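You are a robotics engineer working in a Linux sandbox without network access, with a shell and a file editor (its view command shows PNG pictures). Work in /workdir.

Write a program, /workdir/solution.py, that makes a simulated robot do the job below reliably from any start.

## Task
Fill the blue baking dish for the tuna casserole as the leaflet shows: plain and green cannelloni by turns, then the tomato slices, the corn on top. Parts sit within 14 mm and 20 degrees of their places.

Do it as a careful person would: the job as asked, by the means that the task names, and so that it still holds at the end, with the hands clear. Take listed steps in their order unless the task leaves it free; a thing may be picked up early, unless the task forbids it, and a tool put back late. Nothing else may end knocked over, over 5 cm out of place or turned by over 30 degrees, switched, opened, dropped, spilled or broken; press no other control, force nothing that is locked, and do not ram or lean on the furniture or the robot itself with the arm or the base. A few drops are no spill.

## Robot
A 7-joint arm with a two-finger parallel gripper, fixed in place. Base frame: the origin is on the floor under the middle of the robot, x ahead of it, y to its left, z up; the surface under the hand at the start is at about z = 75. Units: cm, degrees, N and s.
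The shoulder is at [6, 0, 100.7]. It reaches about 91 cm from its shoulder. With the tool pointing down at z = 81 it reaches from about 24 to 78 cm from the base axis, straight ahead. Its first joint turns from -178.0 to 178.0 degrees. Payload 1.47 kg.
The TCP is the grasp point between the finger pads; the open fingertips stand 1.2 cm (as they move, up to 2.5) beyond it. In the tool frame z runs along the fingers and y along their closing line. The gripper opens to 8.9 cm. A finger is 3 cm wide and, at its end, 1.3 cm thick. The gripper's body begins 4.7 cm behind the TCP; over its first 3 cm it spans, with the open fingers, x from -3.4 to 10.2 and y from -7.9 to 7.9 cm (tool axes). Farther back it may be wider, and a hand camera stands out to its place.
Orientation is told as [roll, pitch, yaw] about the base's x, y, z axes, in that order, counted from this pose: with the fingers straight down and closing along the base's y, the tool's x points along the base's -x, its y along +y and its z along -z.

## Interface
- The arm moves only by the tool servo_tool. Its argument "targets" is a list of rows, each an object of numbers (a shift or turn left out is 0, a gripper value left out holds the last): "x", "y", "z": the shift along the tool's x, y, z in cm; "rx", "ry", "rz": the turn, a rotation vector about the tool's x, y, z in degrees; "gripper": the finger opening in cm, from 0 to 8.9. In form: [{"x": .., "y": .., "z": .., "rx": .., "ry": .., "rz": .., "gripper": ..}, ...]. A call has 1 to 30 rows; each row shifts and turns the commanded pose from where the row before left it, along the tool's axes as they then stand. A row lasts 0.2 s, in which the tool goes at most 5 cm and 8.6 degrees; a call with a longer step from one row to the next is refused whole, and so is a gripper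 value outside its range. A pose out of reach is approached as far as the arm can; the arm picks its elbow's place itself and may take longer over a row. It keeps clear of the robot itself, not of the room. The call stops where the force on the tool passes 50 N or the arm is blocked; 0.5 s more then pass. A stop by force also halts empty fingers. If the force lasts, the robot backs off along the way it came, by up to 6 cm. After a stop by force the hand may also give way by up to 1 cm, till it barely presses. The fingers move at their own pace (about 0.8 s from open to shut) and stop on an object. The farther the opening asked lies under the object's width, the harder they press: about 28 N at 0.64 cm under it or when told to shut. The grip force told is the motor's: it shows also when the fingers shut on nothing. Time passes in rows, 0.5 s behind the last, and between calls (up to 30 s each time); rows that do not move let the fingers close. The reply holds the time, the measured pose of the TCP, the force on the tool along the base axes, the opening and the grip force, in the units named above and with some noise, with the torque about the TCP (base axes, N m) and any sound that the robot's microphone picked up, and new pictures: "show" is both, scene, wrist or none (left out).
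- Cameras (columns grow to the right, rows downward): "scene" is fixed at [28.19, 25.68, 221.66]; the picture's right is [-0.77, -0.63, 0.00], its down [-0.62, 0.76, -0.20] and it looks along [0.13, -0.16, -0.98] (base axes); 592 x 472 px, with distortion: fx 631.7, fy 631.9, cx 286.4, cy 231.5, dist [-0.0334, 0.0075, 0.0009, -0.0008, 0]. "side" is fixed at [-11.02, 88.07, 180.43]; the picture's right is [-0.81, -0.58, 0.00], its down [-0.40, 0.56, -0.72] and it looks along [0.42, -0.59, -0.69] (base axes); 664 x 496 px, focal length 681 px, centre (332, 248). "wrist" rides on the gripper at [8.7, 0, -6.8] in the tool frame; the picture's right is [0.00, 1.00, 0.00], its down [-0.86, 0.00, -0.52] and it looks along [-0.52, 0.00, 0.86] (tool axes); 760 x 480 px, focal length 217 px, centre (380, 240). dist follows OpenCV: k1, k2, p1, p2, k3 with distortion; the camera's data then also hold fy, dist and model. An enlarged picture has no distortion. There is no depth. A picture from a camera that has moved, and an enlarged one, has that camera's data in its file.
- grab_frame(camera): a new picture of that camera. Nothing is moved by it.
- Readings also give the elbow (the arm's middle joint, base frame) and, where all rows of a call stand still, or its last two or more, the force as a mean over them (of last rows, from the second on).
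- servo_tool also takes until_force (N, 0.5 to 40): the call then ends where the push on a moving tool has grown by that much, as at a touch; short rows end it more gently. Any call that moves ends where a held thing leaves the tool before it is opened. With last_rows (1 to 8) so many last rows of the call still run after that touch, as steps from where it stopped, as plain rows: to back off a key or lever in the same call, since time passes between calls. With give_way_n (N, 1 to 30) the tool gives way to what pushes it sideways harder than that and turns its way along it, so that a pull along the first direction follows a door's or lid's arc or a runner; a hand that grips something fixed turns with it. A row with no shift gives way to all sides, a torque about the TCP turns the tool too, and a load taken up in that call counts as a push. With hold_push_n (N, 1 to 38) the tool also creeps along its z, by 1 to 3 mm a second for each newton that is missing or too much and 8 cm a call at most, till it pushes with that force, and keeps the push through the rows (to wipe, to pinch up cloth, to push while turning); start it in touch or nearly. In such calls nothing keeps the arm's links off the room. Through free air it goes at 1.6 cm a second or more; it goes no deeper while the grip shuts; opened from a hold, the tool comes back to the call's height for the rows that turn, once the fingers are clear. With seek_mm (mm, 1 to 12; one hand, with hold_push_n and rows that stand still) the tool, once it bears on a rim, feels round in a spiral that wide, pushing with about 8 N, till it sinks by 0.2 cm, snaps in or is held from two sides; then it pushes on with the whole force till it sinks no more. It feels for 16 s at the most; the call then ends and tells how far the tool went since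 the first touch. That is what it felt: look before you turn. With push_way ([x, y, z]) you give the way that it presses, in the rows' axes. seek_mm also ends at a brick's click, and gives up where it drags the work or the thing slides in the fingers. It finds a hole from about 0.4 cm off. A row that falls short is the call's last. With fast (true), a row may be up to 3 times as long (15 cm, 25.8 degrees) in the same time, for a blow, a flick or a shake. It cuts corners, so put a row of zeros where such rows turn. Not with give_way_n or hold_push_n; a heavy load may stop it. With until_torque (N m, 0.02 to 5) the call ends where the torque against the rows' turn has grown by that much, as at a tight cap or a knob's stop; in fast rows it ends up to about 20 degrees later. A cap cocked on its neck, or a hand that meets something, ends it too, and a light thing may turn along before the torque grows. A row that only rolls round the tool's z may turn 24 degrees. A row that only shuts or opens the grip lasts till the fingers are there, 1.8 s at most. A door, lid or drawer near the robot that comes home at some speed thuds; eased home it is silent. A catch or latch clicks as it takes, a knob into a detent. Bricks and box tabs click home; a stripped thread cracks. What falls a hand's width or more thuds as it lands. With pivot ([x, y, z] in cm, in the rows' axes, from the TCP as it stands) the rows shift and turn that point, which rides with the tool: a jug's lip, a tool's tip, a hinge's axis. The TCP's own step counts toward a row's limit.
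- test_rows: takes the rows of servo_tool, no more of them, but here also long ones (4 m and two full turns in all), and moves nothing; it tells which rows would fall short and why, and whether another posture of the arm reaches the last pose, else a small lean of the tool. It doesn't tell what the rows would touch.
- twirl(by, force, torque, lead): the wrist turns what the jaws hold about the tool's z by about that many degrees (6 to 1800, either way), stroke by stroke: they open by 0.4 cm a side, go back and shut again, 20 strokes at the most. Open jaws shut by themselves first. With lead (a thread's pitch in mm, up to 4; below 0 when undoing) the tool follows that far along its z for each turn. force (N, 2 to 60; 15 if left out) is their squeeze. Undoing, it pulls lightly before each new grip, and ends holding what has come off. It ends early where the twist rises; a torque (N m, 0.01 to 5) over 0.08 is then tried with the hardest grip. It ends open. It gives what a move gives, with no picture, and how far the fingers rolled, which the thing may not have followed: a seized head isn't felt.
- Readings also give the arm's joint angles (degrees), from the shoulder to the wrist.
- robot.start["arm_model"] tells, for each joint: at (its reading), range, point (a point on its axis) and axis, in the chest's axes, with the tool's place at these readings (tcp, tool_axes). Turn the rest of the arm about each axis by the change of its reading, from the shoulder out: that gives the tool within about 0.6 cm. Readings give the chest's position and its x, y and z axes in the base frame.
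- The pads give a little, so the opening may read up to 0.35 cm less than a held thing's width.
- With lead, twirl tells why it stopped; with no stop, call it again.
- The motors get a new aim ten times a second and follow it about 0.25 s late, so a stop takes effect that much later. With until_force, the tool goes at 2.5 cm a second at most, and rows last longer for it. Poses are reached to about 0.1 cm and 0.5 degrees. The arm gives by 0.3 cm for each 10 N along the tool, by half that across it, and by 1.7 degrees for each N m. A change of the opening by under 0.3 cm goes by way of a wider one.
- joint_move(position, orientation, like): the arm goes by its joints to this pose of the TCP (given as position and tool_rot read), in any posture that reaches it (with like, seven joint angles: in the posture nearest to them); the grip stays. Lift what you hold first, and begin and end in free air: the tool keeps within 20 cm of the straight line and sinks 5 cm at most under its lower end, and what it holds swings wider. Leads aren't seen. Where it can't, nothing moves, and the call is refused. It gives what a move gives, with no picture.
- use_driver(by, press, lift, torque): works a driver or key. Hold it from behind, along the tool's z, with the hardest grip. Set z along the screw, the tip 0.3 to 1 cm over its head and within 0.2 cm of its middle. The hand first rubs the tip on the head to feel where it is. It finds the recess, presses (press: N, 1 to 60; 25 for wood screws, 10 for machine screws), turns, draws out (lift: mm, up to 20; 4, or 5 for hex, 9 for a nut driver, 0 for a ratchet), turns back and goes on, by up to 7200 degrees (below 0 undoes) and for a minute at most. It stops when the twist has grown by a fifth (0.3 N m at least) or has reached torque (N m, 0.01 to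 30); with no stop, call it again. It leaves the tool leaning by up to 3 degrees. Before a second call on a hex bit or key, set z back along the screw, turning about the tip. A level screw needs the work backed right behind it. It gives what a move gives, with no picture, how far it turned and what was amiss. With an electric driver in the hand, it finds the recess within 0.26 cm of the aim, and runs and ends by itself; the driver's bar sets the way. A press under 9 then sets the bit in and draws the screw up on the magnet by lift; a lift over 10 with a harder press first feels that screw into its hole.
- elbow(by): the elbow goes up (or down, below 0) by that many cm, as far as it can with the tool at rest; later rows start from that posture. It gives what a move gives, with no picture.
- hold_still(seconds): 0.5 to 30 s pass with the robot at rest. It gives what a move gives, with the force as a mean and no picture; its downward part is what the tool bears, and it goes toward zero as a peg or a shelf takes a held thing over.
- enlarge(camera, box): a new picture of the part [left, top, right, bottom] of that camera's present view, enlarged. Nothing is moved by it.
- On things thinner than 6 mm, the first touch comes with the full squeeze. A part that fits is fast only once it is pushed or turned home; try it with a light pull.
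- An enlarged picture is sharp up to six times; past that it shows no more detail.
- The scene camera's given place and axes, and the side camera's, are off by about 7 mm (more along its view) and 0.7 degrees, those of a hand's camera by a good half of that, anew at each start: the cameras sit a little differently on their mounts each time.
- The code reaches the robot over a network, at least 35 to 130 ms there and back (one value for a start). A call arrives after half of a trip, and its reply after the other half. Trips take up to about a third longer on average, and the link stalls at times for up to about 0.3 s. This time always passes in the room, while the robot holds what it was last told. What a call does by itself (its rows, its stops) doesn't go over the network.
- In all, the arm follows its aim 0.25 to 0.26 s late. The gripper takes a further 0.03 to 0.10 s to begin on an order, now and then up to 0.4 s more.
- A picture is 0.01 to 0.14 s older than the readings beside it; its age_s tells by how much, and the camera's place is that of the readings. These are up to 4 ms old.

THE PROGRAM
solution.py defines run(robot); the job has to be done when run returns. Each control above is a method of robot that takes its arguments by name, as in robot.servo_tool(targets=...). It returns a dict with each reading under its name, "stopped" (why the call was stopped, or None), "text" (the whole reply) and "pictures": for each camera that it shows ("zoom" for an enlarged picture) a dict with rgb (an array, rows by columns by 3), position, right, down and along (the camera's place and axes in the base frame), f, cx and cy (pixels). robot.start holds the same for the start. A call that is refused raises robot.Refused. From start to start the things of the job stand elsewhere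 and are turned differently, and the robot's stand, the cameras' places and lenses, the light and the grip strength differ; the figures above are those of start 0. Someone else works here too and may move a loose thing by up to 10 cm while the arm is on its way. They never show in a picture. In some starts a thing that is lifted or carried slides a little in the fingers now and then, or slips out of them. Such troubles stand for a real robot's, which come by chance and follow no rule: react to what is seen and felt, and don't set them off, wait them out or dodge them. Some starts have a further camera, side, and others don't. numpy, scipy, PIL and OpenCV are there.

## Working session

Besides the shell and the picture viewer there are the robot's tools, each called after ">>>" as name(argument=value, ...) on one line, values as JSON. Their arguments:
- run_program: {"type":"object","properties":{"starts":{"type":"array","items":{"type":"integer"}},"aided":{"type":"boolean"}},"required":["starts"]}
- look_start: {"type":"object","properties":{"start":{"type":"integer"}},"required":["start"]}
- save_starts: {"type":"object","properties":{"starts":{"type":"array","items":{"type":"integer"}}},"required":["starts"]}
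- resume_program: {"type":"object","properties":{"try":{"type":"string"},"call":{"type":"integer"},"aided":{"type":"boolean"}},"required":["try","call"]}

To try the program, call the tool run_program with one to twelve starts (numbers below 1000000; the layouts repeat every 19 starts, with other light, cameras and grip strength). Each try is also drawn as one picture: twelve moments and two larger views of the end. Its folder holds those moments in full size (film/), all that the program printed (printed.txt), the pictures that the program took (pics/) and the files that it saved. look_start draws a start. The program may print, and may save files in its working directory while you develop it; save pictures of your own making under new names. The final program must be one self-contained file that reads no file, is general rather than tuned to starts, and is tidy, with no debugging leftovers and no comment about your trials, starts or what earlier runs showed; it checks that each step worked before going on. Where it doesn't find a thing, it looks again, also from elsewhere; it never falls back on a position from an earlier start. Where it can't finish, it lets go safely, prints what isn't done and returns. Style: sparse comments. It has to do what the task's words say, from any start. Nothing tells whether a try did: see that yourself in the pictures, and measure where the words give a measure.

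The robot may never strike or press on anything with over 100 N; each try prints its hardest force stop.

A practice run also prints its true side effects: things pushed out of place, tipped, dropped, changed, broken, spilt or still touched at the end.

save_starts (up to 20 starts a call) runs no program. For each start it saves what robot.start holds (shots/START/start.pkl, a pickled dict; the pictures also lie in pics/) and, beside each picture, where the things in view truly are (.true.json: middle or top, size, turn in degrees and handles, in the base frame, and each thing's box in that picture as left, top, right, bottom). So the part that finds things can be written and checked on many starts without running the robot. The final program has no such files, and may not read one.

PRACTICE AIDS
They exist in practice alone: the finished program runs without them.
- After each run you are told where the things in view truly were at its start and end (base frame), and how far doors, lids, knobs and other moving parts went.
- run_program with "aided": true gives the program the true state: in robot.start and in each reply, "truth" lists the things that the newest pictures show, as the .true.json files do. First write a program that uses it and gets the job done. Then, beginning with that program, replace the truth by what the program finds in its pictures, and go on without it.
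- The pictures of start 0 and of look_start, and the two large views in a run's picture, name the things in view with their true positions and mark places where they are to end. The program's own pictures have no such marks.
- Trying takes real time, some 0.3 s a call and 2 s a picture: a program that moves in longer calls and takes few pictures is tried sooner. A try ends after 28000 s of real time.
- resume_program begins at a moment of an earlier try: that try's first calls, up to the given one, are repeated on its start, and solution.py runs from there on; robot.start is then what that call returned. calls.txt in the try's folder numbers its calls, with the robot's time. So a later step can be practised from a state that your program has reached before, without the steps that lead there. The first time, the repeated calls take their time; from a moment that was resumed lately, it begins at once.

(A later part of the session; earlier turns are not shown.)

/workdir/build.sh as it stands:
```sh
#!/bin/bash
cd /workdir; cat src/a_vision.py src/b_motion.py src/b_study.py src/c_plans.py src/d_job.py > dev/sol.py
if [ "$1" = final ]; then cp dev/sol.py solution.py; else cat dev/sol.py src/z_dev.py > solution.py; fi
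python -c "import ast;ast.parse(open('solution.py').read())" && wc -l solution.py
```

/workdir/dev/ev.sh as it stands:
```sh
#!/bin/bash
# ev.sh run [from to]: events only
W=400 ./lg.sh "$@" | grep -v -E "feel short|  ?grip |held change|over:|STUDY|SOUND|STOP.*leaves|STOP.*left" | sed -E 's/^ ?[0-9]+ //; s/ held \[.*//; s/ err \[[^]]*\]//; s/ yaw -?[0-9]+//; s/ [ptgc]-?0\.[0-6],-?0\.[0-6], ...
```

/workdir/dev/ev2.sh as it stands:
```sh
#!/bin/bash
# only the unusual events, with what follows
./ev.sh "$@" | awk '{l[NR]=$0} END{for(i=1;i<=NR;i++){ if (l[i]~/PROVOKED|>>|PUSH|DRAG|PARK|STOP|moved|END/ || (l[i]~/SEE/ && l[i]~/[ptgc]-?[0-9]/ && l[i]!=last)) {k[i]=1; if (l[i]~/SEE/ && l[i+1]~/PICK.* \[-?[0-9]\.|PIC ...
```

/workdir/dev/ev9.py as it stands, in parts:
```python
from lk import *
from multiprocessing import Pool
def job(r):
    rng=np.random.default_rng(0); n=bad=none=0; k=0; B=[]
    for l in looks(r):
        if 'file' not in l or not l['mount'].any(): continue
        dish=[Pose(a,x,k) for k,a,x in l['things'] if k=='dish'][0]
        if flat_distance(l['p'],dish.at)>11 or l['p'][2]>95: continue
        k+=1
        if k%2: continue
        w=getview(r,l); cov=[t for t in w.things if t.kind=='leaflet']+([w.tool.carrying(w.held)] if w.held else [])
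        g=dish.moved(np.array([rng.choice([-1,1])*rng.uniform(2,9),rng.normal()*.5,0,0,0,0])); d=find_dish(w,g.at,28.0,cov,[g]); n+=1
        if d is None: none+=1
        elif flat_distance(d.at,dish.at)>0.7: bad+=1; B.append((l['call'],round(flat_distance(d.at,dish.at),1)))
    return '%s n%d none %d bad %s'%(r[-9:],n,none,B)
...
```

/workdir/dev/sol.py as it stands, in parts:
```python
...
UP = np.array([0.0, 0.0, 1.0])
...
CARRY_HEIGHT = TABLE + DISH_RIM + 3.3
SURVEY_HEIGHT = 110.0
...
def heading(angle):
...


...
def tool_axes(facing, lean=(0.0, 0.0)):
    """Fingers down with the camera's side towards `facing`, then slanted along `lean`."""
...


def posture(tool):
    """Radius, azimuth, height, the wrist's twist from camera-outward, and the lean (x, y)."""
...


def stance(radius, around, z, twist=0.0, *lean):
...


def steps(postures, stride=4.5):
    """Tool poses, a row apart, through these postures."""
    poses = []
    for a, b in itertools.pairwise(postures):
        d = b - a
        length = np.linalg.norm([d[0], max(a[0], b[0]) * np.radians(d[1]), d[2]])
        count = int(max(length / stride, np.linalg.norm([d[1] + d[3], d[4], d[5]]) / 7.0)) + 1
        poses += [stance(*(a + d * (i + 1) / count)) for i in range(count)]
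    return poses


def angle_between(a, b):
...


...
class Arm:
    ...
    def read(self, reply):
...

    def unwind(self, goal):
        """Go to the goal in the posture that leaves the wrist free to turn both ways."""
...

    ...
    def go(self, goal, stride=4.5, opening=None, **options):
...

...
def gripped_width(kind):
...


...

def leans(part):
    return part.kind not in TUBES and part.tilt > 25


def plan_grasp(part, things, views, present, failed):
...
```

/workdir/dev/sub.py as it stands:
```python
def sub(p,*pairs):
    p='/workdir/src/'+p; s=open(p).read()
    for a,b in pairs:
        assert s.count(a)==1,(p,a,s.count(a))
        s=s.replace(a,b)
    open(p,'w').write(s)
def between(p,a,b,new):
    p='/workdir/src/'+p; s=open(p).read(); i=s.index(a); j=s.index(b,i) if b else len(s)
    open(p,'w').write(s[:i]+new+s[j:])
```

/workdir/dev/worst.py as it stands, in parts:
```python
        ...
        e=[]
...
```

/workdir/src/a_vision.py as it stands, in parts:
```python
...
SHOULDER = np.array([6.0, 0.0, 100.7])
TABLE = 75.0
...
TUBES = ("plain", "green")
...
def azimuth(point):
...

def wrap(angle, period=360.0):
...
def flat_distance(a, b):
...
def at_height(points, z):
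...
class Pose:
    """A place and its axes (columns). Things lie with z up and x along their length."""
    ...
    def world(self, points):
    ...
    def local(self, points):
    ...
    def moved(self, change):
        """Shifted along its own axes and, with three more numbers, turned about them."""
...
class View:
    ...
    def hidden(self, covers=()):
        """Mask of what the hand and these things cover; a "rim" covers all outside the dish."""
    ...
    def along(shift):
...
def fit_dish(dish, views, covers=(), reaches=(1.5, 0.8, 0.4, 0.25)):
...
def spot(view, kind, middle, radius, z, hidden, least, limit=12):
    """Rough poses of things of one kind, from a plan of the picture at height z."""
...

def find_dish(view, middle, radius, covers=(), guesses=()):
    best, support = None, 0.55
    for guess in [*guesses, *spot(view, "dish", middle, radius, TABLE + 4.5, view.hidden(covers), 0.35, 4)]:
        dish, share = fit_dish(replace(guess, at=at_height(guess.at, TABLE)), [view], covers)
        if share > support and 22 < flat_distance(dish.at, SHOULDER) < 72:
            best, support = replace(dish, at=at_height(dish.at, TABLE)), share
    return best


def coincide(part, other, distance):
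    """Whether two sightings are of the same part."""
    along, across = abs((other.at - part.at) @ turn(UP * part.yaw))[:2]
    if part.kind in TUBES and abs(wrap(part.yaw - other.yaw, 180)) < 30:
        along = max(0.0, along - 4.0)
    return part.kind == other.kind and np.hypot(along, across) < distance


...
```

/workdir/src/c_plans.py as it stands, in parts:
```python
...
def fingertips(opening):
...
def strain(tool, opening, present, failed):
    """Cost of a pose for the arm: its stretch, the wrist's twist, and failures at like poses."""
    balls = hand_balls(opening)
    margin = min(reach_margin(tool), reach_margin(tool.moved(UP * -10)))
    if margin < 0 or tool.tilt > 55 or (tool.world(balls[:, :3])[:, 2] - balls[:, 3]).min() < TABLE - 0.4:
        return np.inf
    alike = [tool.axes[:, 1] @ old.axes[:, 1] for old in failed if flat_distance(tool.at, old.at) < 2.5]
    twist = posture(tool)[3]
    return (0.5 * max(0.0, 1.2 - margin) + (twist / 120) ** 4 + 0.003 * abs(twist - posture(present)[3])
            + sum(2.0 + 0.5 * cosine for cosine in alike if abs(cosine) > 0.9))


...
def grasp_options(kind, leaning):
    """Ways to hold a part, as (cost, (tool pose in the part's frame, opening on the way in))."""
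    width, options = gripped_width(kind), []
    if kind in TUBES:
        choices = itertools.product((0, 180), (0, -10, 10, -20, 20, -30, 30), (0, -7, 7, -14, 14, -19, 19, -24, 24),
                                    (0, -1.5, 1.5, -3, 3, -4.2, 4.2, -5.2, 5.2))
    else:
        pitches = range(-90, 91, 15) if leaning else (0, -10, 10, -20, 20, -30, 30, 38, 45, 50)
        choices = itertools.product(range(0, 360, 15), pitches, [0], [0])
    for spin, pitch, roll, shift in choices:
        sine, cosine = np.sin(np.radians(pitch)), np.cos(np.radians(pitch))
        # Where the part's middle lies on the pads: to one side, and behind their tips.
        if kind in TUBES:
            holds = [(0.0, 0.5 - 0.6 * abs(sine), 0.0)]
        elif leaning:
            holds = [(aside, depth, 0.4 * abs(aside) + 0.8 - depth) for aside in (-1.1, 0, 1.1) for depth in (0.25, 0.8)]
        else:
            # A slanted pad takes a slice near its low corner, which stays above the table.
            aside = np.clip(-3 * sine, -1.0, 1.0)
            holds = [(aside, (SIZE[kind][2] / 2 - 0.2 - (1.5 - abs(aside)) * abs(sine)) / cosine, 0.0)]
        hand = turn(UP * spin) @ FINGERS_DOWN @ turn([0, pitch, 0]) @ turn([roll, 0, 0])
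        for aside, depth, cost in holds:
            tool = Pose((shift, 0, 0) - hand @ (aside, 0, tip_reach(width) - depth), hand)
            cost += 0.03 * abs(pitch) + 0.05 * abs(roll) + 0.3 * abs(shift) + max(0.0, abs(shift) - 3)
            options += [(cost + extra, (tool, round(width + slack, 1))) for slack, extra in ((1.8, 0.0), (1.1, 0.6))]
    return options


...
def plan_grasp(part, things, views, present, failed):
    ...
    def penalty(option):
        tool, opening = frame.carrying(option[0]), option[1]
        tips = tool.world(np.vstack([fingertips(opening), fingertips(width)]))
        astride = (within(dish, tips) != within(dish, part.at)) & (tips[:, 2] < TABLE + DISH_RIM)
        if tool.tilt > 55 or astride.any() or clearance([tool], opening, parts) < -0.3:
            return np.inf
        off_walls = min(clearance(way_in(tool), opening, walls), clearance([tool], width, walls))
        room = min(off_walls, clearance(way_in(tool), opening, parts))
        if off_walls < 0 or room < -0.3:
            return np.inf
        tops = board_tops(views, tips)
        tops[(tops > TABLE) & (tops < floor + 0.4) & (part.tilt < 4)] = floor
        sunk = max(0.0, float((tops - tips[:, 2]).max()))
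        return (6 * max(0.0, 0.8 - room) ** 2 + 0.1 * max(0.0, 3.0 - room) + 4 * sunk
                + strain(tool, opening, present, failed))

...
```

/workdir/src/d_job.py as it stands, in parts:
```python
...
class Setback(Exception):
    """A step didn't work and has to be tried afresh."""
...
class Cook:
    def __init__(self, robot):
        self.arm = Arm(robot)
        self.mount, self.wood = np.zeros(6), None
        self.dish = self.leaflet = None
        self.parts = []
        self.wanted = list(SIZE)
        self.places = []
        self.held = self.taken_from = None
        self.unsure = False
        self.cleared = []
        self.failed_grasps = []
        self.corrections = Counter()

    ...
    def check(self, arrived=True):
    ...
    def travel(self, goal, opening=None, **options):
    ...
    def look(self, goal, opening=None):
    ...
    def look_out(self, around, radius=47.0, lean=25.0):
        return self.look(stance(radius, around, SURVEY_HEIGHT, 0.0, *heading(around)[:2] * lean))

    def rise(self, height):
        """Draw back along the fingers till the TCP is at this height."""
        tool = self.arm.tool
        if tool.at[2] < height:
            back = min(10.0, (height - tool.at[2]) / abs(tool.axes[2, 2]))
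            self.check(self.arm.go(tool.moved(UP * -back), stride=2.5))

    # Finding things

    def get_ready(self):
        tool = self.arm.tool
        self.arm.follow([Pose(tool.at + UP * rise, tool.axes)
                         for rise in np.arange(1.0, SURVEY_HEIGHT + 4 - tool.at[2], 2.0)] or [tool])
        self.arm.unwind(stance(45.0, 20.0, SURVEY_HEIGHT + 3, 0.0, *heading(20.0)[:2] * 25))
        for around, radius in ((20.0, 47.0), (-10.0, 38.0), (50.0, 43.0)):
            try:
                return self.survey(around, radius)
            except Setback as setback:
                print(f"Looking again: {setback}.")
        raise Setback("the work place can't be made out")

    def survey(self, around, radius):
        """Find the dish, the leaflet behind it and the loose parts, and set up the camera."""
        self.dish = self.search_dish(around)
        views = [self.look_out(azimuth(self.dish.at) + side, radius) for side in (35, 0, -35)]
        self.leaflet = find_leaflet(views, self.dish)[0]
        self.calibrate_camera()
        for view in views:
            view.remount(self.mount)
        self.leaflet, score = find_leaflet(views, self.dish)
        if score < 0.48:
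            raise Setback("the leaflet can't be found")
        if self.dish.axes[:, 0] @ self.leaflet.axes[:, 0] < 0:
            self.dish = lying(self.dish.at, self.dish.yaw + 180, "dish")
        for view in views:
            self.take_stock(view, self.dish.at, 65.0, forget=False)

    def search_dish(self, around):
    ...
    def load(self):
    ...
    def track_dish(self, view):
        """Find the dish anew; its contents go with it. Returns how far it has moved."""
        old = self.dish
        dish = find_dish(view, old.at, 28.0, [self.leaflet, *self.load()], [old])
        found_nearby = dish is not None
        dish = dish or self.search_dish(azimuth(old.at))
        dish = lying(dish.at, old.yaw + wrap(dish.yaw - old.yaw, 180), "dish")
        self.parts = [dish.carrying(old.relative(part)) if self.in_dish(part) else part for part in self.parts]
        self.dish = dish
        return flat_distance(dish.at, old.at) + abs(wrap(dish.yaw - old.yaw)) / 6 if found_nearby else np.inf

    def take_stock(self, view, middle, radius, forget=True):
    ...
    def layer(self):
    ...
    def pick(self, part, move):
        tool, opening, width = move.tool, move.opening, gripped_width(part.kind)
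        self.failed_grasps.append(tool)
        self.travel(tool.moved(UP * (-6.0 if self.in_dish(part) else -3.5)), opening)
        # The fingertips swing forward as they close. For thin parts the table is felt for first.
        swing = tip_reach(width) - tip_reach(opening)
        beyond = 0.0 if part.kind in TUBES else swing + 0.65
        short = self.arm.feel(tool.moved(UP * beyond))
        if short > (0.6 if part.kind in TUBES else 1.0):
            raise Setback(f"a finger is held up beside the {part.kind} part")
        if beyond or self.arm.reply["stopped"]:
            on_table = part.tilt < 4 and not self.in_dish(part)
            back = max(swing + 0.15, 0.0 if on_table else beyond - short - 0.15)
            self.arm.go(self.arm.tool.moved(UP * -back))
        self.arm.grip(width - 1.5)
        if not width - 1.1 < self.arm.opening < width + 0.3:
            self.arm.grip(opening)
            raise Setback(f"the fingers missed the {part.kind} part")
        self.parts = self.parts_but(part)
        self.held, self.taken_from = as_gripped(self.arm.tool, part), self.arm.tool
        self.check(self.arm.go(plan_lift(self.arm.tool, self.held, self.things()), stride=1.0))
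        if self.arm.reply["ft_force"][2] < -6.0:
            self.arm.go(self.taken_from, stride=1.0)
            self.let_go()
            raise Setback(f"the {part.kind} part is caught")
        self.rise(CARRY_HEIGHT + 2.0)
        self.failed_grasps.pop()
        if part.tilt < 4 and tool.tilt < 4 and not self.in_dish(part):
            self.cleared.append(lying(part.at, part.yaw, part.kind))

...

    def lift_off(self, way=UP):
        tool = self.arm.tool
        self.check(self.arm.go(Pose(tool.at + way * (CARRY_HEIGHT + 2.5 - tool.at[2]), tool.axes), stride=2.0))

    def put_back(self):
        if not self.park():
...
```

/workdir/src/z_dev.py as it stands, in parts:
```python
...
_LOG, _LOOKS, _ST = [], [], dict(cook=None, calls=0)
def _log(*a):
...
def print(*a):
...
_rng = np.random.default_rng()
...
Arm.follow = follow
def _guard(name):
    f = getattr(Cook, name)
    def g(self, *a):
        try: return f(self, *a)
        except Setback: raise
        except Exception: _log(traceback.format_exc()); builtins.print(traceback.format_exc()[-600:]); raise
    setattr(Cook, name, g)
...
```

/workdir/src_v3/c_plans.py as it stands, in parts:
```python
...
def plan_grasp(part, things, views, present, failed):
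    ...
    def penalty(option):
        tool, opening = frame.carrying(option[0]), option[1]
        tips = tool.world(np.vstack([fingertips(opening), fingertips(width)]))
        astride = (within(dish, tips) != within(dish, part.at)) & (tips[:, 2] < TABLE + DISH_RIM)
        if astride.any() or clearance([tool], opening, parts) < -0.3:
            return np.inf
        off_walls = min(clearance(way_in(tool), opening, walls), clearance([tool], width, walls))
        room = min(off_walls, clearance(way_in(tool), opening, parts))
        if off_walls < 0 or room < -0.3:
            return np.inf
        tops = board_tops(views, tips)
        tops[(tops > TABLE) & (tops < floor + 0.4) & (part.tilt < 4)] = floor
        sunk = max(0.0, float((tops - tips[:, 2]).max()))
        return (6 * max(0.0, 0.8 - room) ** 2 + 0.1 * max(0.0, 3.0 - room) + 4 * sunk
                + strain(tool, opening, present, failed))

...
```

```bash
cd /workdir/dev; cat > e.py <<'EOF'
from sub import *
between('a_vision.py','def find_dish(','def coincide','''def find_dish(view, middle, radius, covers=(), guesses=(), least=0.55):
    """The dish within the arm's reach that the view bears out best, or None."""
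    def best_of(starts):
        fits = [fit_dish(replace(start, at=at_height(start.at, TABLE)), [view], covers) for start in starts]
        return max(((replace(dish, at=at_height(dish.at, TABLE)), share) for dish, share in fits
                    if 22 < flat_distance(dish.at, SHOULDER) < 72), key=lambda result: result[1], default=(None, 0.0))

    dish, share = best_of([*guesses, *spot(view, "dish", middle, radius, TABLE + 4.5, view.hidden(covers), 0.35, 4)])
    if 0.25 < share < 0.9:
        # The long sides also fit a dish that stands farther along.
        slid = best_of([dish.moved(np.array([slide, 0, 0])) for slide in (-10, -8, -6, -4, -2, 2, 4, 6, 8, 10)])
        if slid[1] > share + 0.03:
            dish, share = slid
    return dish if share > least else None


''')
sub('d_job.py',
('''        dish = find_dish(view, old.at, 28.0, [self.leaflet, *self.load()], [old])
        found_nearby = dish is not None
        dish = dish or self.search_dish(azimuth(old.at))
''','''        # Right after a search from afar, less proof is needed that it is still there.
        dish = find_dish(view, old.at, 28.0, [self.leaflet, *self.load()], [old], 0.35 if self.dish_sought else 0.55)
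        self.dish_sought = dish is None
        dish = dish or self.search_dish(azimuth(old.at))
'''),
('''        return flat_distance(dish.at, old.at) + abs(wrap(dish.yaw - old.yaw)) / 6 if found_nearby else np.inf
''','''        return np.inf if self.dish_sought else flat_distance(dish.at, old.at) + abs(wrap(dish.yaw - old.yaw)) / 6
'''),
('''        self.unsure = False
        self.cleared''','''        self.unsure = self.dish_sought = False
        self.cleared'''))
EOF
python e.py; cd ..; ./build.sh; cd dev; python - <<'EOF'
s=open('ev9.py').read()
s=s.replace("        if d is None: none+=1","        u=find_dish(w,dish.at,28.0,cov,[dish])\n        if u is None or flat_distance(u.at,dish.at)>0.5: B.append(('UNMOVED',l['call'],u and round(flat_distance(u.at,dish.at),1)))\n        if d is None: none+=1")
open('ev9.py','w').write(s)
EOF
time python ev9.py
```

```text
1829 solution.py
start2014 n22 none 1 bad []
start2015 n22 none 0 bad []
start2016 n24 none 1 bad []
start2017 n24 none 0 bad []
start2020 n22 none 0 bad []
start2021 n22 none 0 bad []
start2022 n27 none 0 bad []
start2023 n23 none 0 bad []
start2024 n27 none 0 bad []
start2027 n24 none 1 bad [('UNMOVED', 326, None)]
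start2029 n24 none 0 bad [(172, 5.5), ('UNMOVED', 305, 0.6), (305, 6.3)]
start2031 n22 none 0 bad []
real	1m9.105s
user	2m9.087s
sys	0m3.608s
```

```bash
cd /workdir/dev; cat > e.py <<'EOF'
from sub import *
sub('z_dev.py',("def _guard(name):","""WEDGE = True
_put = Cook.put
def put(self, place):
    k = self.held.kind
    if WEDGE and k not in TUBES and len(self.layer()) >= _ST.setdefault('at' + k, int(_rng.integers(1, 5))) and not _ST.get(k):
        _ST[k] = True
        at = self.dish.world((_rng.choice([-1, 1]) * _rng.uniform(8.8, 10.6), _rng.uniform(-2.5, 2.5), 9.6))
        axes = tool_axes(azimuth(at) + _rng.uniform(-40, 40))
        self.travel(Pose(at - axes @ self.held.at, axes)); w = gripped_width(k)
        self.arm.read(self.arm.robot.servo_tool(targets=[dict(gripper=w + 1.0), {}, dict(gripper=w - 1.5), {}])); _log('PROVOKED at', self.dish.local(self.load()[0].at), k); self.check()
    return _put(self, place)
Cook.put = put
def _guard(name):"""))
EOF
python e.py; cd ..; ./build.sh
```

```text
1841 solution.py
```

>>> run_program(starts=[2018,2019,2025,2026,2028,2030,2032,2033], aided=true)

```text
start 2018: the program ran to its end; ended at 966 s after 510 calls; force stops 0; side effects: none; picture: runs/029_start2018/film.png
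truly, at the start (base frame, cm): blue baking dish middle [44.7, 30.0, 78.1], turned -45.0 degrees; plain cannelloni middle [6.8, 46.4, 76.8], turned 106.0 degrees; spinach cannelloni middle [15.1, 56.7, 76.2], turned -46.0 degrees; plain cannelloni middle [19.0, 40.7, 77.2], turned -48.0 degrees; spinach cannelloni middle [24.8, 53.7, 77.2], turned 108.0 degrees; plain cannelloni middle [23.7, 30.6, 76.2], turned 124.0 degrees; spinach cannelloni middle [32.1, 45.7, 77.2], turned 97.0 degrees; tomato slice middle [46.0, 4.1, 76.3], turned 156.0 degrees; corn wheel middle [75.6, 9.5, 76.7], turned 164.0 degrees; tomato slice middle [54.7, 10.0, 76.3], turned 169.0 degrees; corn wheel middle [63.9, 23.4, 76.7], turned -110.0 degrees; tomato slice middle [55.0, -0.7, 76.3], turned -171.0 degrees; corn wheel middle [65.6, 9.9, 76.7], turned 136.0 degrees; tomato slice middle [60.2, 4.5, 76.3], turned -178.0 degrees; corn wheel middle [60.2, 16.2, 76.7], turned 86.0 degrees; tomato slice middle [60.5, -6.2, 76.3], turned 164.0 degrees
truly, at the end (base frame, cm): blue baking dish middle [44.7, 30.0, 78.1], turned -45.0 degrees; plain cannelloni middle [48.7, 26.2, 76.8], turned 135.0 degrees; spinach cannelloni middle [50.7, 23.7, 76.8], turned -45.0 degrees; plain cannelloni middle [43.7, 31.0, 76.8], turned -47.0 degrees; spinach cannelloni middle [46.0, 28.6, 76.8], turned 134.0 degrees; plain cannelloni middle [38.8, 35.6, 76.8], turned 136.0 degrees; spinach cannelloni middle [41.1, 33.5, 76.8], turned 136.0 degrees; tomato slice middle [42.0, 36.8, 78.5], turned -173.0 degrees; corn wheel middle [47.5, 23.0, 79.9], turned -166.0 degrees; tomato slice middle [51.5, 27.1, 78.5], turned -146.0 degrees; corn wheel middle [41.9, 36.7, 79.9], turned -78.0 degrees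; tomato slice middle [37.9, 32.7, 78.5], turned -126.0 degrees; corn wheel middle [51.5, 27.0, 79.9], turned -178.0 degrees; tomato slice middle [46.8, 32.0, 78.5], turned -148.0 degrees; corn wheel middle [46.8, 32.0, 79.9], turned 78.0 degrees; tomato slice middle [42.7, 28.0, 78.5], turned -151.0 degrees
Trying again: the tomato part slipped out.
Trying again: the corn part slipped out.
The dish is filled.

start 2019: the program ran to its end; ended at 958 s after 489 calls; force stops 0; side effects: none; picture: runs/029_start2019/film.png
truly, at the start (base frame, cm): blue baking dish middle [47.4, -16.0, 78.1], turned -89.0 degrees; plain cannelloni middle [38.6, 22.8, 76.7], turned -40.0 degrees; spinach cannelloni middle [51.7, 16.1, 77.2], turned -89.0 degrees; plain cannelloni middle [27.3, 13.1, 76.2], turned -171.0 degrees; spinach cannelloni middle [51.9, 9.9, 77.2], turned -86.0 degrees; plain cannelloni middle [38.3, 3.3, 77.2], turned -87.0 degrees; spinach cannelloni middle [52.1, 3.7, 77.2], turned -88.0 degrees; tomato slice middle [29.6, -32.4, 76.1], turned -171.0 degrees; corn wheel middle [47.4, -36.4, 76.7], turned 108.0 degrees; tomato slice middle [39.7, -36.7, 76.3], turned 126.0 degrees; corn wheel middle [50.0, -53.5, 76.7], turned 58.0 degrees; tomato slice middle [28.5, -44.4, 76.2], turned 148.0 degrees; corn wheel middle [47.7, -44.2, 76.7], turned 93.0 degrees; tomato slice middle [40.0, -44.5, 76.3], turned 139.0 degrees; corn wheel middle [56.8, -45.0, 76.7], turned 25.0 degrees; tomato slice middle [30.9, -54.4, 76.3], turned 7.0 degrees
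truly, at the end (base frame, cm): blue baking dish middle [47.4, -16.0, 78.1], turned -89.0 degrees; plain cannelloni middle [47.4, -21.2, 76.8], turned -89.0 degrees; spinach cannelloni middle [47.5, -18.1, 76.8], turned -89.0 degrees; plain cannelloni middle [47.5, -14.8, 76.8], turned 92.0 degrees; spinach cannelloni middle [47.3, -11.3, 76.8], turned -88.0 degrees; plain cannelloni middle [47.3, -7.5, 76.8], turned -88.0 degrees; spinach cannelloni middle [47.7, -24.3, 76.8], turned -89.0 degrees; tomato slice middle [50.6, -22.9, 78.5], turned -140.0 degrees; corn wheel middle [50.2, -8.9, 79.9], turned 154.0 degrees; tomato slice middle [50.3, -9.0, 78.5], turned -157.0 degrees; corn wheel middle [50.3, -16.1, 79.9], turned 82.0 degrees; tomato slice middle [44.7, -23.2, 78.5], turned -165.0 degrees; corn wheel middle [50.7, -23.1, 79.9], turned 108.0 degrees; tomato slice middle [44.7, -8.7, 78.5], turned 142.0 degrees; corn wheel middle [44.9, -23.1, 79.9], turned -1.0 degrees; tomato slice middle [44.5, -16.2, 78.5], turned 53.0 degrees
Trying again: the tomato part slipped out.
Trying again: the corn part slipped out.
The dish is filled.

start 2025: the program ran to its end; ended at 993 s after 523 calls; force stops 0; side effects: none; picture: runs/029_start2025/film.png
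truly, at the start (base frame, cm): blue baking dish middle [46.4, -16.4, 78.1], turned -91.0 degrees; plain cannelloni middle [36.3, 21.0, 77.2], turned -3.0 degrees; spinach cannelloni middle [47.8, 21.8, 77.1], turned 1.0 degrees; plain cannelloni middle [34.0, 12.1, 77.2], turned -90.0 degrees; spinach cannelloni middle [47.8, 11.7, 77.2], turned -89.0 degrees; plain cannelloni middle [30.4, 2.1, 77.1], turned -161.0 degrees; spinach cannelloni middle [40.5, 3.5, 77.2], turned -70.0 degrees; tomato slice middle [32.3, -22.4, 75.5], turned 130.0 degrees; corn wheel middle [34.2, -12.4, 75.9], turned 13.0 degrees; tomato slice middle [40.7, -36.6, 76.3], turned 124.0 degrees; corn wheel middle [55.7, -36.6, 76.7], turned 103.0 degrees; tomato slice middle [33.4, -44.4, 76.3], turned 144.0 degrees; corn wheel middle [48.4, -35.1, 76.7], turned -61.0 degrees; tomato slice middle [40.7, -44.4, 76.3], turned 137.0 degrees; corn wheel middle [66.9, -46.3, 75.9], turned 2.0 degrees; tomato slice middle [27.6, -53.2, 76.0], turned -72.0 degrees
truly, at the end (base frame, cm): blue baking dish middle [46.4, -16.3, 78.1], turned -91.0 degrees; plain cannelloni middle [46.3, -21.0, 76.8], turned -89.0 degrees; spinach cannelloni middle [46.3, -24.2, 76.8], turned -89.0 degrees; plain cannelloni middle [46.3, -7.8, 76.8], turned -90.0 degrees; spinach cannelloni middle [46.6, -17.8, 76.8], turned -90.0 degrees; plain cannelloni middle [46.3, -14.5, 76.8], turned -92.0 degrees; spinach cannelloni middle [46.6, -10.9, 76.8], turned -90.0 degrees; tomato slice middle [49.3, -9.3, 78.5], turned 100.0 degrees; corn wheel middle [49.2, -9.1, 79.9], turned 12.0 degrees; tomato slice middle [49.2, -22.6, 78.5], turned 139.0 degrees; corn wheel middle [49.5, -16.3, 79.9], turned 116.0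 degrees; tomato slice middle [49.5, -16.4, 78.5], turned 158.0 degrees; corn wheel middle [49.4, -23.1, 79.9], turned -32.0 degrees; tomato slice middle [43.8, -9.0, 78.5], turned 166.0 degrees; corn wheel middle [43.3, -16.1, 79.9], turned 16.0 degrees; tomato slice middle [43.4, -16.1, 78.5], turned -42.0 degrees
Trying again: the tomato part slipped out.
Trying again: the fingers missed the tomato part.
Trying again: the corn part slipped out.
The dish is filled.

start 2026: the program ran to its end; ended at 1036 s after 527 calls; force stops 0; side effects: none; picture: runs/029_start2026/film.png
truly, at the start (base frame, cm): blue baking dish middle [50.3, 29.0, 78.1], turned -94.0 degrees; plain cannelloni middle [32.3, 64.5, 77.2], turned 91.0 degrees; spinach cannelloni middle [44.4, 67.6, 76.8], turned -108.0 degrees; plain cannelloni middle [39.1, 56.3, 77.2], turned -86.0 degrees; spinach cannelloni middle [52.8, 57.0, 77.2], turned -85.0 degrees; plain cannelloni middle [34.9, 41.6, 76.2], turned 93.0 degrees; spinach cannelloni middle [53.2, 50.8, 77.2], turned -87.0 degrees; tomato slice middle [32.3, 13.0, 76.1], turned -33.0 degrees; corn wheel middle [48.2, -6.1, 76.7], turned -8.0 degrees; tomato slice middle [40.7, 8.4, 76.3], turned 124.0 degrees; corn wheel middle [54.1, 9.2, 76.7], turned 64.0 degrees; tomato slice middle [30.3, 2.7, 76.3], turned -56.0 degrees; corn wheel middle [53.6, 0.3, 76.7], turned -12.0 degrees; tomato slice middle [40.7, 0.6, 76.3], turned 137.0 degrees; corn wheel middle [66.2, -2.4, 75.9], turned -92.0 degrees; tomato slice middle [29.7, -8.5, 76.3], turned 42.0 degrees
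truly, at the end (base frame, cm): blue baking dish middle [50.3, 29.0, 78.1], turned -94.0 degrees; plain cannelloni middle [49.9, 23.9, 76.8], turned 86.0 degrees; spinach cannelloni middle [49.9, 20.8, 76.8], turned -94.0 degrees; plain cannelloni middle [50.2, 30.7, 76.8], turned -93.0 degrees; spinach cannelloni middle [50.1, 27.5, 76.8], turned -93.0 degrees; plain cannelloni middle [51.0, 37.4, 76.8], turned 87.0 degrees; spinach cannelloni middle [50.7, 34.1, 76.8], turned -92.0 degrees; tomato slice middle [53.0, 22.0, 78.5], turned -40.0 degrees; corn wheel middle [52.9, 28.8, 79.9], turned 33.0 degrees; tomato slice middle [53.5, 35.7, 78.5], turned 180.0 degrees; corn wheel middle [53.4, 35.7, 79.9], turned 91.0 degrees; tomato slice middle [47.8, 35.9, 78.5], turned 0.0 degrees; corn wheel middle [52.5, 21.9, 79.9], turned 30.0 degrees; tomato slice middle [53.3, 28.7, 78.5], turned 163.0 degrees; corn wheel middle [46.9, 22.4, 79.9], turned -52.0 degrees; tomato slice middle [47.4, 29.3, 78.5], turned 98.0 degrees
Trying again: the tomato part slipped out.
Trying again: the corn part slipped out.
The dish is filled.

start 2028: the program ran to its end; ended at 2070 s after 668 calls; force stops 0; side effects: none; picture: runs/029_start2028/film.png
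truly, at the start (base frame, cm): blue baking dish middle [48.3, -5.0, 78.1], turned -84.0 degrees; plain cannelloni middle [37.8, 27.2, 77.2], turned -88.0 degrees; spinach cannelloni middle [43.1, 34.5, 76.2], turned 96.0 degrees; plain cannelloni middle [37.8, 21.0, 77.2], turned -89.0 degrees; spinach cannelloni middle [51.6, 21.0, 77.2], turned -88.0 degrees; plain cannelloni middle [34.2, 11.2, 77.2], turned 166.0 degrees; spinach cannelloni middle [51.6, 14.8, 77.2], turned -90.0 degrees; tomato slice middle [31.2, -9.3, 75.5], turned -96.0 degrees; corn wheel middle [66.0, -27.2, 75.9], turned -11.0 degrees; tomato slice middle [40.7, -26.6, 76.3], turned 124.0 degrees; corn wheel middle [53.7, -25.7, 76.7], turned 39.0 degrees; tomato slice middle [33.4, -34.4, 76.3], turned 144.0 degrees; corn wheel middle [48.4, -34.4, 76.7], turned 91.0 degrees; tomato slice middle [40.7, -34.4, 76.3], turned 137.0 degrees; corn wheel middle [32.8, -27.0, 76.7], turned -79.0 degrees; tomato slice middle [29.6, -44.4, 76.3], turned 180.0 degrees
truly, at the end (base frame, cm): blue baking dish middle [48.3, -5.0, 78.1], turned -84.0 degrees; plain cannelloni middle [48.8, -7.9, 76.8], turned -90.0 degrees; spinach cannelloni middle [49.3, -11.0, 76.8], turned 90.0 degrees; plain cannelloni middle [48.4, -1.7, 76.8], turned -90.0 degrees; spinach cannelloni middle [48.3, -4.8, 76.8], turned -90.0 degrees; plain cannelloni middle [47.7, 4.5, 76.8], turned 90.0 degrees; spinach cannelloni middle [47.9, 1.4, 76.8], turned -90.0 degrees; tomato slice middle [50.4, 3.0, 78.5], turned -64.0 degrees; corn wheel middle [66.0, -27.2, 75.9], turned -11.0 degrees; tomato slice middle [45.6, -13.6, 77.4], turned 35.0 degrees; corn wheel middle [53.7, -25.7, 76.7], turned 39.0 degrees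; tomato slice middle [33.4, -34.4, 76.3], turned 144.0 degrees; corn wheel middle [48.4, -34.4, 76.7], turned 91.0 degrees; tomato slice middle [51.9, -10.8, 78.5], turned 153.0 degrees; corn wheel middle [32.8, -27.0, 76.7], turned -79.0 degrees; tomato slice middle [29.6, -44.4, 76.3], turned 180.0 degrees
Trying again: the tomato part slipped out.
Trying again: the fingers missed the tomato part.
Trying again: there's no room to grasp the tomato part.
Not done: tomato slices (4 places), corn (6 places).

start 2030: the program ran to its end; ended at 956 s after 509 calls; force stops 0; side effects: none; picture: runs/029_start2030/film.png
truly, at the start (base frame, cm): blue baking dish middle [50.8, 1.0, 78.1], turned -92.0 degrees; plain cannelloni middle [30.5, 35.6, 77.2], turned 108.0 degrees; spinach cannelloni middle [51.2, 32.8, 77.2], turned -91.0 degrees; plain cannelloni middle [33.6, 22.5, 77.2], turned -90.0 degrees; spinach cannelloni middle [51.2, 26.6, 77.2], turned -88.0 degrees; plain cannelloni middle [32.8, 6.8, 76.2], turned -132.0 degrees; spinach cannelloni middle [56.0, 22.0, 77.2], turned -91.0 degrees; tomato slice middle [30.2, -19.0, 76.3], turned -122.0 degrees; corn wheel middle [47.0, -20.9, 76.7], turned 104.0 degrees; tomato slice middle [39.3, -20.7, 76.3], turned 122.0 degrees; corn wheel middle [55.1, -25.8, 76.7], turned -166.0 degrees; tomato slice middle [31.7, -28.3, 76.3], turned 142.0 degrees; corn wheel middle [37.7, -9.6, 75.9], turned -58.0 degrees; tomato slice middle [39.0, -28.5, 76.3], turned 135.0 degrees; corn wheel middle [67.4, -24.2, 75.9], turned 103.0 degrees; tomato slice middle [31.5, -36.1, 76.3], turned 117.0 degrees
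truly, at the end (base frame, cm): blue baking dish middle [50.8, 1.0, 78.1], turned -92.0 degrees; plain cannelloni middle [50.6, -3.7, 76.8], turned 88.0 degrees; spinach cannelloni middle [51.1, 6.3, 76.8], turned -92.0 degrees; plain cannelloni middle [50.7, 2.7, 76.8], turned -92.0 degrees; spinach cannelloni middle [50.6, -0.6, 76.8], turned -92.0 degrees; plain cannelloni middle [51.1, 9.6, 76.8], turned -92.0 degrees; spinach cannelloni middle [50.4, -7.3, 76.8], turned -91.0 degrees; tomato slice middle [53.4, -6.0, 78.5], turned -80.0 degrees; corn wheel middle [53.4, -5.9, 79.9], turned 132.0 degrees; tomato slice middle [53.8, 8.1, 78.5], turned 166.0 degrees; corn wheel middle [53.6, 0.9, 79.9], turned -139.0 degrees; tomato slice middle [48.2, 8.2, 78.5], turned -155.0 degrees; corn wheel middle [53.8, 8.1, 79.9], turned -44.0 degrees; tomato slice middle [53.7, 1.1, 78.5], turned 169.0 degrees; corn wheel middle [48.1, 8.2, 79.9], turned 84.0 degrees; tomato slice middle [48.1, 1.2, 78.5], turned -156.0 degrees
Trying again: the green part slipped out.
Trying again: the tomato part slipped out.
Trying again: the corn part slipped out.
The dish is filled.

start 2032: the program ran to its end; ended at 1121 s after 615 calls; force stops 0; side effects: none; picture: runs/029_start2032/film.png
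truly, at the start (base frame, cm): blue baking dish middle [41.7, 34.0, 78.1], turned -46.0 degrees; plain cannelloni middle [5.0, 51.7, 76.8], turned -100.0 degrees; spinach cannelloni middle [18.3, 62.2, 76.9], turned -85.0 degrees; plain cannelloni middle [14.6, 42.7, 77.2], turned -43.0 degrees; spinach cannelloni middle [24.3, 52.6, 77.2], turned -42.0 degrees; plain cannelloni middle [18.1, 31.8, 77.1], turned 25.0 degrees; spinach cannelloni middle [28.7, 48.2, 77.2], turned -44.0 degrees; tomato slice middle [40.5, 5.5, 76.0], turned -47.0 degrees; corn wheel middle [28.8, 28.1, 75.9], turned 161.0 degrees; tomato slice middle [51.1, 13.5, 76.3], turned 169.0 degrees; corn wheel middle [63.9, 20.4, 76.7], turned 135.0 degrees; tomato slice middle [51.5, 2.8, 76.3], turned -171.0 degrees; corn wheel middle [36.5, 15.1, 75.9], turned 163.0 degrees; tomato slice middle [56.6, 8.0, 76.3], turned -178.0 degrees; corn wheel middle [69.7, 15.4, 76.7], turned 145.0 degrees; tomato slice middle [59.5, -7.4, 76.1], turned -55.0 degrees
truly, at the end (base frame, cm): blue baking dish middle [41.7, 34.0, 78.1], turned -46.0 degrees; plain cannelloni middle [45.1, 30.4, 76.8], turned 136.0 degrees; spinach cannelloni middle [47.4, 28.2, 76.8], turned -44.0 degrees; plain cannelloni middle [35.9, 40.1, 76.8], turned -46.0 degrees; spinach cannelloni middle [38.0, 37.6, 76.8], turned -46.0 degrees; plain cannelloni middle [40.7, 35.0, 76.8], turned -46.0 degrees; spinach cannelloni middle [43.0, 32.8, 76.8], turned -45.0 degrees; tomato slice middle [48.5, 31.2, 78.5], turned -22.0 degrees; corn wheel middle [38.9, 41.1, 79.9], turned 169.0 degrees; tomato slice middle [39.2, 41.1, 78.5], turned -71.0 degrees; corn wheel middle [43.7, 35.9, 79.9], turned 162.0 degrees;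 tomato slice middle [34.9, 36.9, 78.5], turned -127.0 degrees; corn wheel middle [48.5, 31.0, 79.9], turned 178.0 degrees; tomato slice middle [43.8, 36.1, 78.5], turned 161.0 degrees; corn wheel middle [34.8, 37.0, 79.9], turned 111.0 degrees; tomato slice middle [39.7, 31.9, 78.5], turned 3.0 degrees
Trying again: the plain part slipped out.
Trying again: the tomato part slipped out.
Trying again: the corn part slipped out.
Trying again: the corn part slipped out.
The dish is filled.

start 2033: the program ran to its end; ended at 1035 s after 551 calls; force stops 0; side effects: none; picture: runs/029_start2033/film.png
truly, at the start (base frame, cm): blue baking dish middle [50.7, 5.5, 78.1], turned -82.0 degrees; plain cannelloni middle [39.7, 42.7, 77.2], turned 94.0 degrees; spinach cannelloni middle [52.7, 44.1, 77.0], turned -170.0 degrees; plain cannelloni middle [42.8, 34.8, 77.2], turned -85.0 degrees; spinach cannelloni middle [62.0, 34.2, 76.7], turned 49.0 degrees; plain cannelloni middle [36.5, 27.2, 77.2], turned -91.0 degrees; spinach cannelloni middle [50.3, 26.8, 77.2], turned -91.0 degrees; tomato slice middle [33.4, -16.6, 76.3], turned 145.0 degrees; corn wheel middle [66.3, -23.1, 75.9], turned 21.0 degrees; tomato slice middle [40.7, -16.6, 76.3], turned 124.0 degrees; corn wheel middle [55.7, -13.5, 76.7], turned -178.0 degrees; tomato slice middle [33.4, -24.4, 76.3], turned 144.0 degrees; corn wheel middle [32.9, 2.0, 75.9], turned 115.0 degrees; tomato slice middle [45.5, -24.4, 76.3], turned 84.0 degrees; corn wheel middle [55.7, -24.4, 76.7], turned 106.0 degrees; tomato slice middle [27.6, -36.7, 76.0], turned 162.0 degrees
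truly, at the end (base frame, cm): blue baking dish middle [50.7, 5.5, 78.1], turned -82.0 degrees; plain cannelloni middle [51.4, 0.7, 76.8], turned 98.0 degrees; spinach cannelloni middle [51.0, 3.8, 76.8], turned 98.0 degrees; plain cannelloni middle [50.5, 7.2, 76.8], turned -82.0 degrees; spinach cannelloni middle [52.0, -2.7, 76.8], turned -82.0 degrees; plain cannelloni middle [49.4, 13.7, 76.8], turned -82.0 degrees; spinach cannelloni middle [50.1, 10.6, 76.8], turned -82.0 degrees; tomato slice middle [53.8, 5.9, 78.5], turned -124.0 degrees; corn wheel middle [47.9, 5.1, 79.9], turned 59.0 degrees; tomato slice middle [52.5, 12.4, 78.5], turned 146.0 degrees; corn wheel middle [54.4, -0.8, 79.9], turned -154.0 degrees; tomato slice middle [47.0, 11.8, 78.5], turned -133.0 degrees; corn wheel middle [52.5, 12.6, 79.9], turned 142.0 degrees; tomato slice middle [54.7, -0.7, 78.5], turned 94.0 degrees; corn wheel middle [53.7, 5.9, 79.9], turned 145.0 degrees; tomato slice middle [47.9, 5.0, 78.5], turned -160.0 degrees
Trying again: the plain part slipped out.
Trying again: the tomato part slipped out.
Trying again: the corn part slipped out.
The dish is filled.
```

```bash
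cd /workdir/dev; sed -i 's/PROVOKED|>>|PUSH/PROVOKED|BLOCKER|SHORT|>>|PUSH/' ev2.sh; for d in ../runs/029_*; do r=$(basename $d); echo "== $r"; ./ev2.sh $r | cut -c1-120 | awk '/PROVOKED/{p=1} p' | head -22; done; python worst.py 029
```

```text
== 029_start2018
#237 PROVOKED at [9.8 0.19 9.67] tomato
#247 SEE . . . . t2.6,-2.6,2.3/28(0.1)
#247 PICK tomato [9.65 0.21 5.8] tilt 28/0
#259 PARK True
#373 PROVOKED at [-10.07 2.19 9.63] corn
#383 SEE c-2.8,-0.6,2.0/0(3.6) . .
#383 PICK corn [-9.79 2.2 6.92] tilt 0/6
#395 PARK True
#480 PARK True
#511 >> The dish is filled.
#511 END cpu 265
== 029_start2019
#199 PROVOKED at [-9.65 -2.6 9.58] tomato
#209 SEE t-2.1,0.1,0.1/31(2.2) . .
#209 PUSH [8. 0.] tomato [-9.11 -2.68 3.58] tilt 31/32
#224 SEE t-1.7,0.1,0.0/0(1.9) . .
#224 DRAG [1.65 -0.09] tomato [-8.65 -2.71 3.5] tilt 0/0
#361 PROVOKED at [9.21 -1.85 9.66] corn
#371 SEE c2.3,0.8,0.0/0(2.5) . .
#371 DRAG [-2.3 -0.78] corn [9.3 -2.02 4.9] tilt 0/0
#421 PARK True
#459 PARK True
#490 >> The dish is filled.
#490 END cpu 364
== 029_start2025
#196 PROVOKED at [-10.49 2.01 9.75] tomato
#206 SEE . t-2.8,-0.6,2.4/17(3.8) .
#206 PICK tomato [-9.79 2.25 5.95] tilt 17/31
#212 >> the fingers missed the tomato part.
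#222 SEE . t-2.1,-0.4,2.2/16(3.0) .
#222 PICK tomato [-9.08 2.44 5.72] tilt 16/26
#234 PARK True
#352 dish moved 0.5
#406 PROVOKED at [9.05 2.33 9.55] corn
#416 SEE . . . c2.4,-0.8,1.3/26(0.4)
#416 PICK corn [9.38 2.03 6.25] tilt 26/0
#428 PARK True
#493 PARK True
#524 >> The dish is filled.
#524 END cpu 269
== 029_start2026
#196 PROVOKED at [10.33 0.02 9.57] tomato
#206 SEE . t3.1,-2.6,1.8/50(4.4)
#206 PICK tomato [10.06 0.24 5.3] tilt 50/48
#218 PARK True
#432 PARK True
#448 PROVOKED at [9.78 -1.22 9.61] corn
#458 SEE . c2.7,1.5,1.1/41(3.3) . . .
#458 PICK corn [9.72 -1.27 5.97] tilt 41/37
#470 PARK True
#528 >> The dish is filled.
#528 END cpu 251
== 029_start2028
#180 PROVOKED at [10.11 -2.44 9.65] tomato
#190 SEE t2.7,0.5,1.7/45(3.3) .
#190 PICK tomato [9.75 -2.29 5.2] tilt 45/44
#196 >> the fingers missed the tomato part.
#206 SEE t3.7,0.5,0.1/78(3.8) .
#206 PUSH [-0. 2.] tomato [10.72 -2.27 3.62] tilt 78/84
#220 SEE t4.0,1.3,-0.3/90(4.2) .
#220 PUSH [-0. -2.] tomato [11.04 -1.54 3.24] tilt 90/90
#234 SEE t4.0,0.2,-0.3/89(3.9) .
#234 PUSH [-0. 2.] tomato [11.02 -2.63 3.24] tilt 89/90
#248 SEE t4.1,1.0,-0.3/89(4.1) .
#248 PUSH [0. -2.] tomato [11.07 -1.84 3.2] tilt 89/90
#262 SEE t4.0,-0.8,-0.3/89(4.0) .
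#262 PUSH [0. 2.] tomato [11.02 -3.65 3.24] tilt 89/90
#276 SEE t4.0,-0.2,-0.3/89(3.9) .
#276 PUSH [0. 2.] tomato [11. -3.04 3.23] tilt 89/90
#290 SEE t4.0,0.8,-0.3/89(4.0) .
#290 PUSH [-0. -2.] tomato [11.02 -2.01 3.21] tilt 89/90
#304 SEE t4.1,-1.0,-0.3/90(4.1) .
#304 >> there's no room to grasp the tomato part.
#313 SEE t4.1,-1.0,-0.2/89(4.1) .
#313 DRAG [-3.18 3.18] tomato [11.07 -3.85 3.27] tilt 89/90
== 029_start2030
#216 PROVOKED at [-10.07 1. 9.65] tomato
#226 SEE t-2.7,-1.9,2.2/25(4.0) . .
#226 PICK tomato [-9.67 0.91 5.71] tilt 25/29
#238 PARK True
#410 PROVOKED at [9.28 -0.25 9.67] corn
#420 SEE c2.4,2.4,0.7/29(3.4) . . .
#420 PICK corn [9.4 -0.41 5.57] tilt 29/32
#432 PARK True
#510 >> The dish is filled.
#510 END cpu 248
== 029_start2032
#218 PROVOKED at [-9.62 -1.73 9.6] tomato
#228 SEE t-3.7,0.9,0.5/77(4.1) . .
#228 BLOCKER [-6.72 2.84 3.5]
#240 PARK True
#249 SEE t-3.7,1.0,0.4/78(4.1) .
#249 PICK tomato [-10.74 -1.85 3.87] tilt 78/90
#261 PARK True
#475 PROVOKED at [-9.55 -1.12 9.57] corn
#485 SEE c-2.3,2.1,-0.3/35(3.1) . . .
#485 BLOCKER [-6.89 2.75 4.9]
#497 PARK True
#506 SEE c-2.3,2.1,-0.3/34(3.1) . .
#506 PICK corn [-9.3 -0.74 4.59] tilt 34/36
#518 PARK True
#616 >> The dish is filled.
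#616 END cpu 456
== 029_start2033
#217 PROVOKED at [9.26 1.6 9.57] tomato
#227 SEE . . t2.2,-1.3,2.1/20(3.2)
#227 PICK tomato [9.19 1.54 5.62] tilt 20/26
#239 PARK True
#371 PROVOKED at [-10.58 -1.05 9.61] corn
#381 SEE c-3.2,2.7,-0.0/74(4.3) .
#381 BLOCKER [-6.8 2.45 4.9]
#393 PARK True
#402 SEE c-3.2,2.7,-0.1/71(4.3)
#402 PICK corn [-10.23 -0.15 4.82] tilt 71/76
#414 PARK True
#552 >> The dish is filled.
#552 END cpu 240
start2018  6: 0.7/0  5: 0.3/0  4: 0.3/0
start2019  6: 0.6/0  5: 0.4/0  4: 0.4/0
start2025  6: 0.9/0  5: 0.8/0  4: 0.4/0
start2026  6: 0.6/0  5: 0.4/0  4: 0.2/0
start2028  5: 2.3/0  2: 0.9/0  -
start2030  6: 0.5/0  5: 0.2/0  4: 0.2/0
start2032  6: 0.6/0  5: 0.4/0  4: 0.1/0
start2033  6: 0.5/0  5: 0.4/0  4: 0.2/0
```

```bash
cd /workdir/dev; cat > e.py <<'EOF'
from sub import *
sub('c_plans.py',
('''            holds = [(aside, depth, 0.4 * abs(aside) + 0.8 - depth) for aside in (-1.1, 0, 1.1) for depth in (0.25, 0.8)]
''','''            holds = [(aside, depth, 0.6 * aside ** 2 + 2 * (0.8 - depth) ** 2)
                     for aside in (-1.45, -0.9, 0, 0.9, 1.45) for depth in (-0.1, 0.35, 0.8)]
'''),
('''        tips = tool.world(np.vstack([fingertips(opening), fingertips(width)]))
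''','''        if tool.axes[2, 2] > -np.cos(np.radians(55)):
            return np.inf
        tips = tool.world(np.vstack([fingertips(opening), fingertips(width)]))
'''),
('if tool.tilt > 55 or astride.any() or','if astride.any() or'),
('if margin < 0 or tool.tilt > 55 or (','if margin < 0 or ('))
EOF
python e.py; cd ..; ./build.sh; cd dev; grep STUDY ../runs/029_start2028/log.txt | head -12| awk '{printf "%s:%s ",$2,$4}'; echo; python pl2.py 029_start2028:{1,2,3,4,6,7} 022_start1030:6; ./lg.sh 029_start2028 190 197;  ./lg.sh 029_start2025 206 212
```

```text
1844 solution.py
#142:0 #190:1 #206:2 #220:3 #234:4 #248:5 #262:6 #276:7 #290:8 #304:9 #313:10 #327:11 
029_start2028:1 190 tomato [ 9.75 -2.29  5.2 ] t45: grasp 2.8 tilt 45 held [-0. -0. -1.] (15s)
029_start2028:2 206 tomato [10.72 -2.27  3.62] t78: grasp 9.5 tilt 16 held [ 0.97 -0.   -0.26] (10s)
029_start2028:3 220 tomato [11.04 -1.54  3.24] t90: grasp 8.9 tilt 5 held [ 1. -0. -0.] (6s)
029_start2028:4 234 tomato [11.02 -2.63  3.24] t89: push [-0.  2.] (17s)
029_start2028:6 262 tomato [11.02 -3.65  3.24] t89: push [0.  4.5] (20s)
029_start2028:7 276 tomato [11.   -3.04  3.23] t89: push [0. 2.] (19s)
022_start1030:6 312 tomato [10.07 -4.09  3.5 ] t64: push [0.  4.5] (26s)
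 347 #190 STUDY 1 1->2 unsure 9s
 347 #190 SEE t2.7,0.5,1.7/45(3.3) t0.2,-0.2,0.0/0(0.3)
 347 #190 PICK tomato [9.75 -2.29 5.2] err [0.15 -0.14 -0.1] yaw 0 tilt 45/44 post [44. -37. 2. -45.] 7.0
 371 #193 feel short 0.36 off [0. 0.1] F [1.3, -1.3, 1.7] touch
 373 #195 grip 3.67 -> 3.59 0.0 F [-0.1, -0.9, 0.6]
 374 #196 grip 7.00 -> 6.99 0.1 F [-1.0, 0.2, 0.3]
 374 #196 >> the fingers missed the tomato part.
 382 #206 STUDY 1 2->3 unsure 15s
 382 #206 SEE t-0.1,-0.1,0.0/0(0.1) t-2.8,-0.6,2.4/17(3.8) t-0.3,0.1,0.0/0(0.5)
 382 #206 PICK tomato [-9.79 2.25 5.95] err [0.16 0.06 -0.15] yaw 0 tilt 17/31 post [43. 3. -7. 18.] 7.0
 409 #209 feel short 0.22 off [-0.04 0.17] F [0.1, -0.1, 0.9] touch
 412 #211 grip 3.67 -> 3.87 11.0 F [0.7, 1.5, 10.0]
 414 #212 grip 7.00 -> 7.01 0.0 F [1.5, -0.8, 0.1]
 414 #212 >> the fingers missed the tomato part.
```

```bash
cd /workdir/dev; cat > e.py <<'EOF'
from sub import *
sub('c_plans.py',
('''def leans(part):
    return part.kind not in TUBES and part.tilt > 25
''','''def leans(part):
    """Whether it is a slice propped up on something, not one that merely overhangs a board."""
    return part.kind not in TUBES and part.tilt > (12 if part.at[2] > TABLE + 2.8 else 25)
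'''))
sub('d_job.py',
("beyond = 0.0 if part.kind in TUBES else swing + 0.65","beyond = 0.0 if part.kind in TUBES or leans(part) else swing + 0.65"),
("if short > (0.6 if part.kind in TUBES else 1.0):","if short > (1.0 if beyond else 0.6):"),
("For thin parts the table is felt for first.","Beside a flat slice the table is felt for first."))
between('d_job.py','    def get_ready(self):','    def survey','''    def get_ready(self):
        for around, radius in ((20.0, 47.0), (-10.0, 38.0), (50.0, 43.0)):
            try:
                self.lift_off(height=SURVEY_HEIGHT + 3)
                self.arm.unwind(looking_out(45.0, around, SURVEY_HEIGHT + 3))
                return self.survey(around, radius)
            except (Setback, self.arm.robot.Refused) as setback:
                print(f"Looking again: {setback}.")
        raise Setback("the work place can't be made out")

''')
sub('d_job.py',
("self.look(stance(radius, around, SURVEY_HEIGHT, 0.0, *heading(around)[:2] * lean))","self.look(looking_out(radius, around, SURVEY_HEIGHT, lean))"),
('''    def lift_off(self, way=UP):
        tool = self.arm.tool
        self.check(self.arm.go(Pose(tool.at + way * (CARRY_HEIGHT + 2.5 - tool.at[2]), tool.axes), stride=2.0))

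''',''),
('''    # Finding things
''','''    def lift_off(self, way=UP, height=CARRY_HEIGHT + 2.5):
        tool = self.arm.tool
        self.check(self.arm.go(Pose(tool.at + way * (height - tool.at[2]), tool.axes), stride=2.0))

    # Finding things
'''))
sub('b_motion.py',
('''def steps(postures''','''def looking_out(radius, around, z, lean=25.0):
    return stance(radius, around, z, 0.0, *heading(around)[:2] * lean)


def steps(postures'''))
EOF
python e.py; cd ..; ./build.sh; python - <<'EOF'
import sys,pickle,glob; sys.path.insert(0,'dev')
from sol import *
import types
worst=0
for f in glob.glob('shots/*/start.pkl'):
    s=pickle.load(open(f,'rb')); a=Arm(types.SimpleNamespace(start=s)); t=a.tool
    P=steps([posture(t),posture(Pose(t.at+UP*(113-t.at[2]),t.axes))],2.0)
    worst=max(worst,max(angle_between(t,p)+flat_distance(t.at,p.at) for p in P))
print(worst)
EOF
```

```text
1847 solution.py
1.0658141036401503e-14
```

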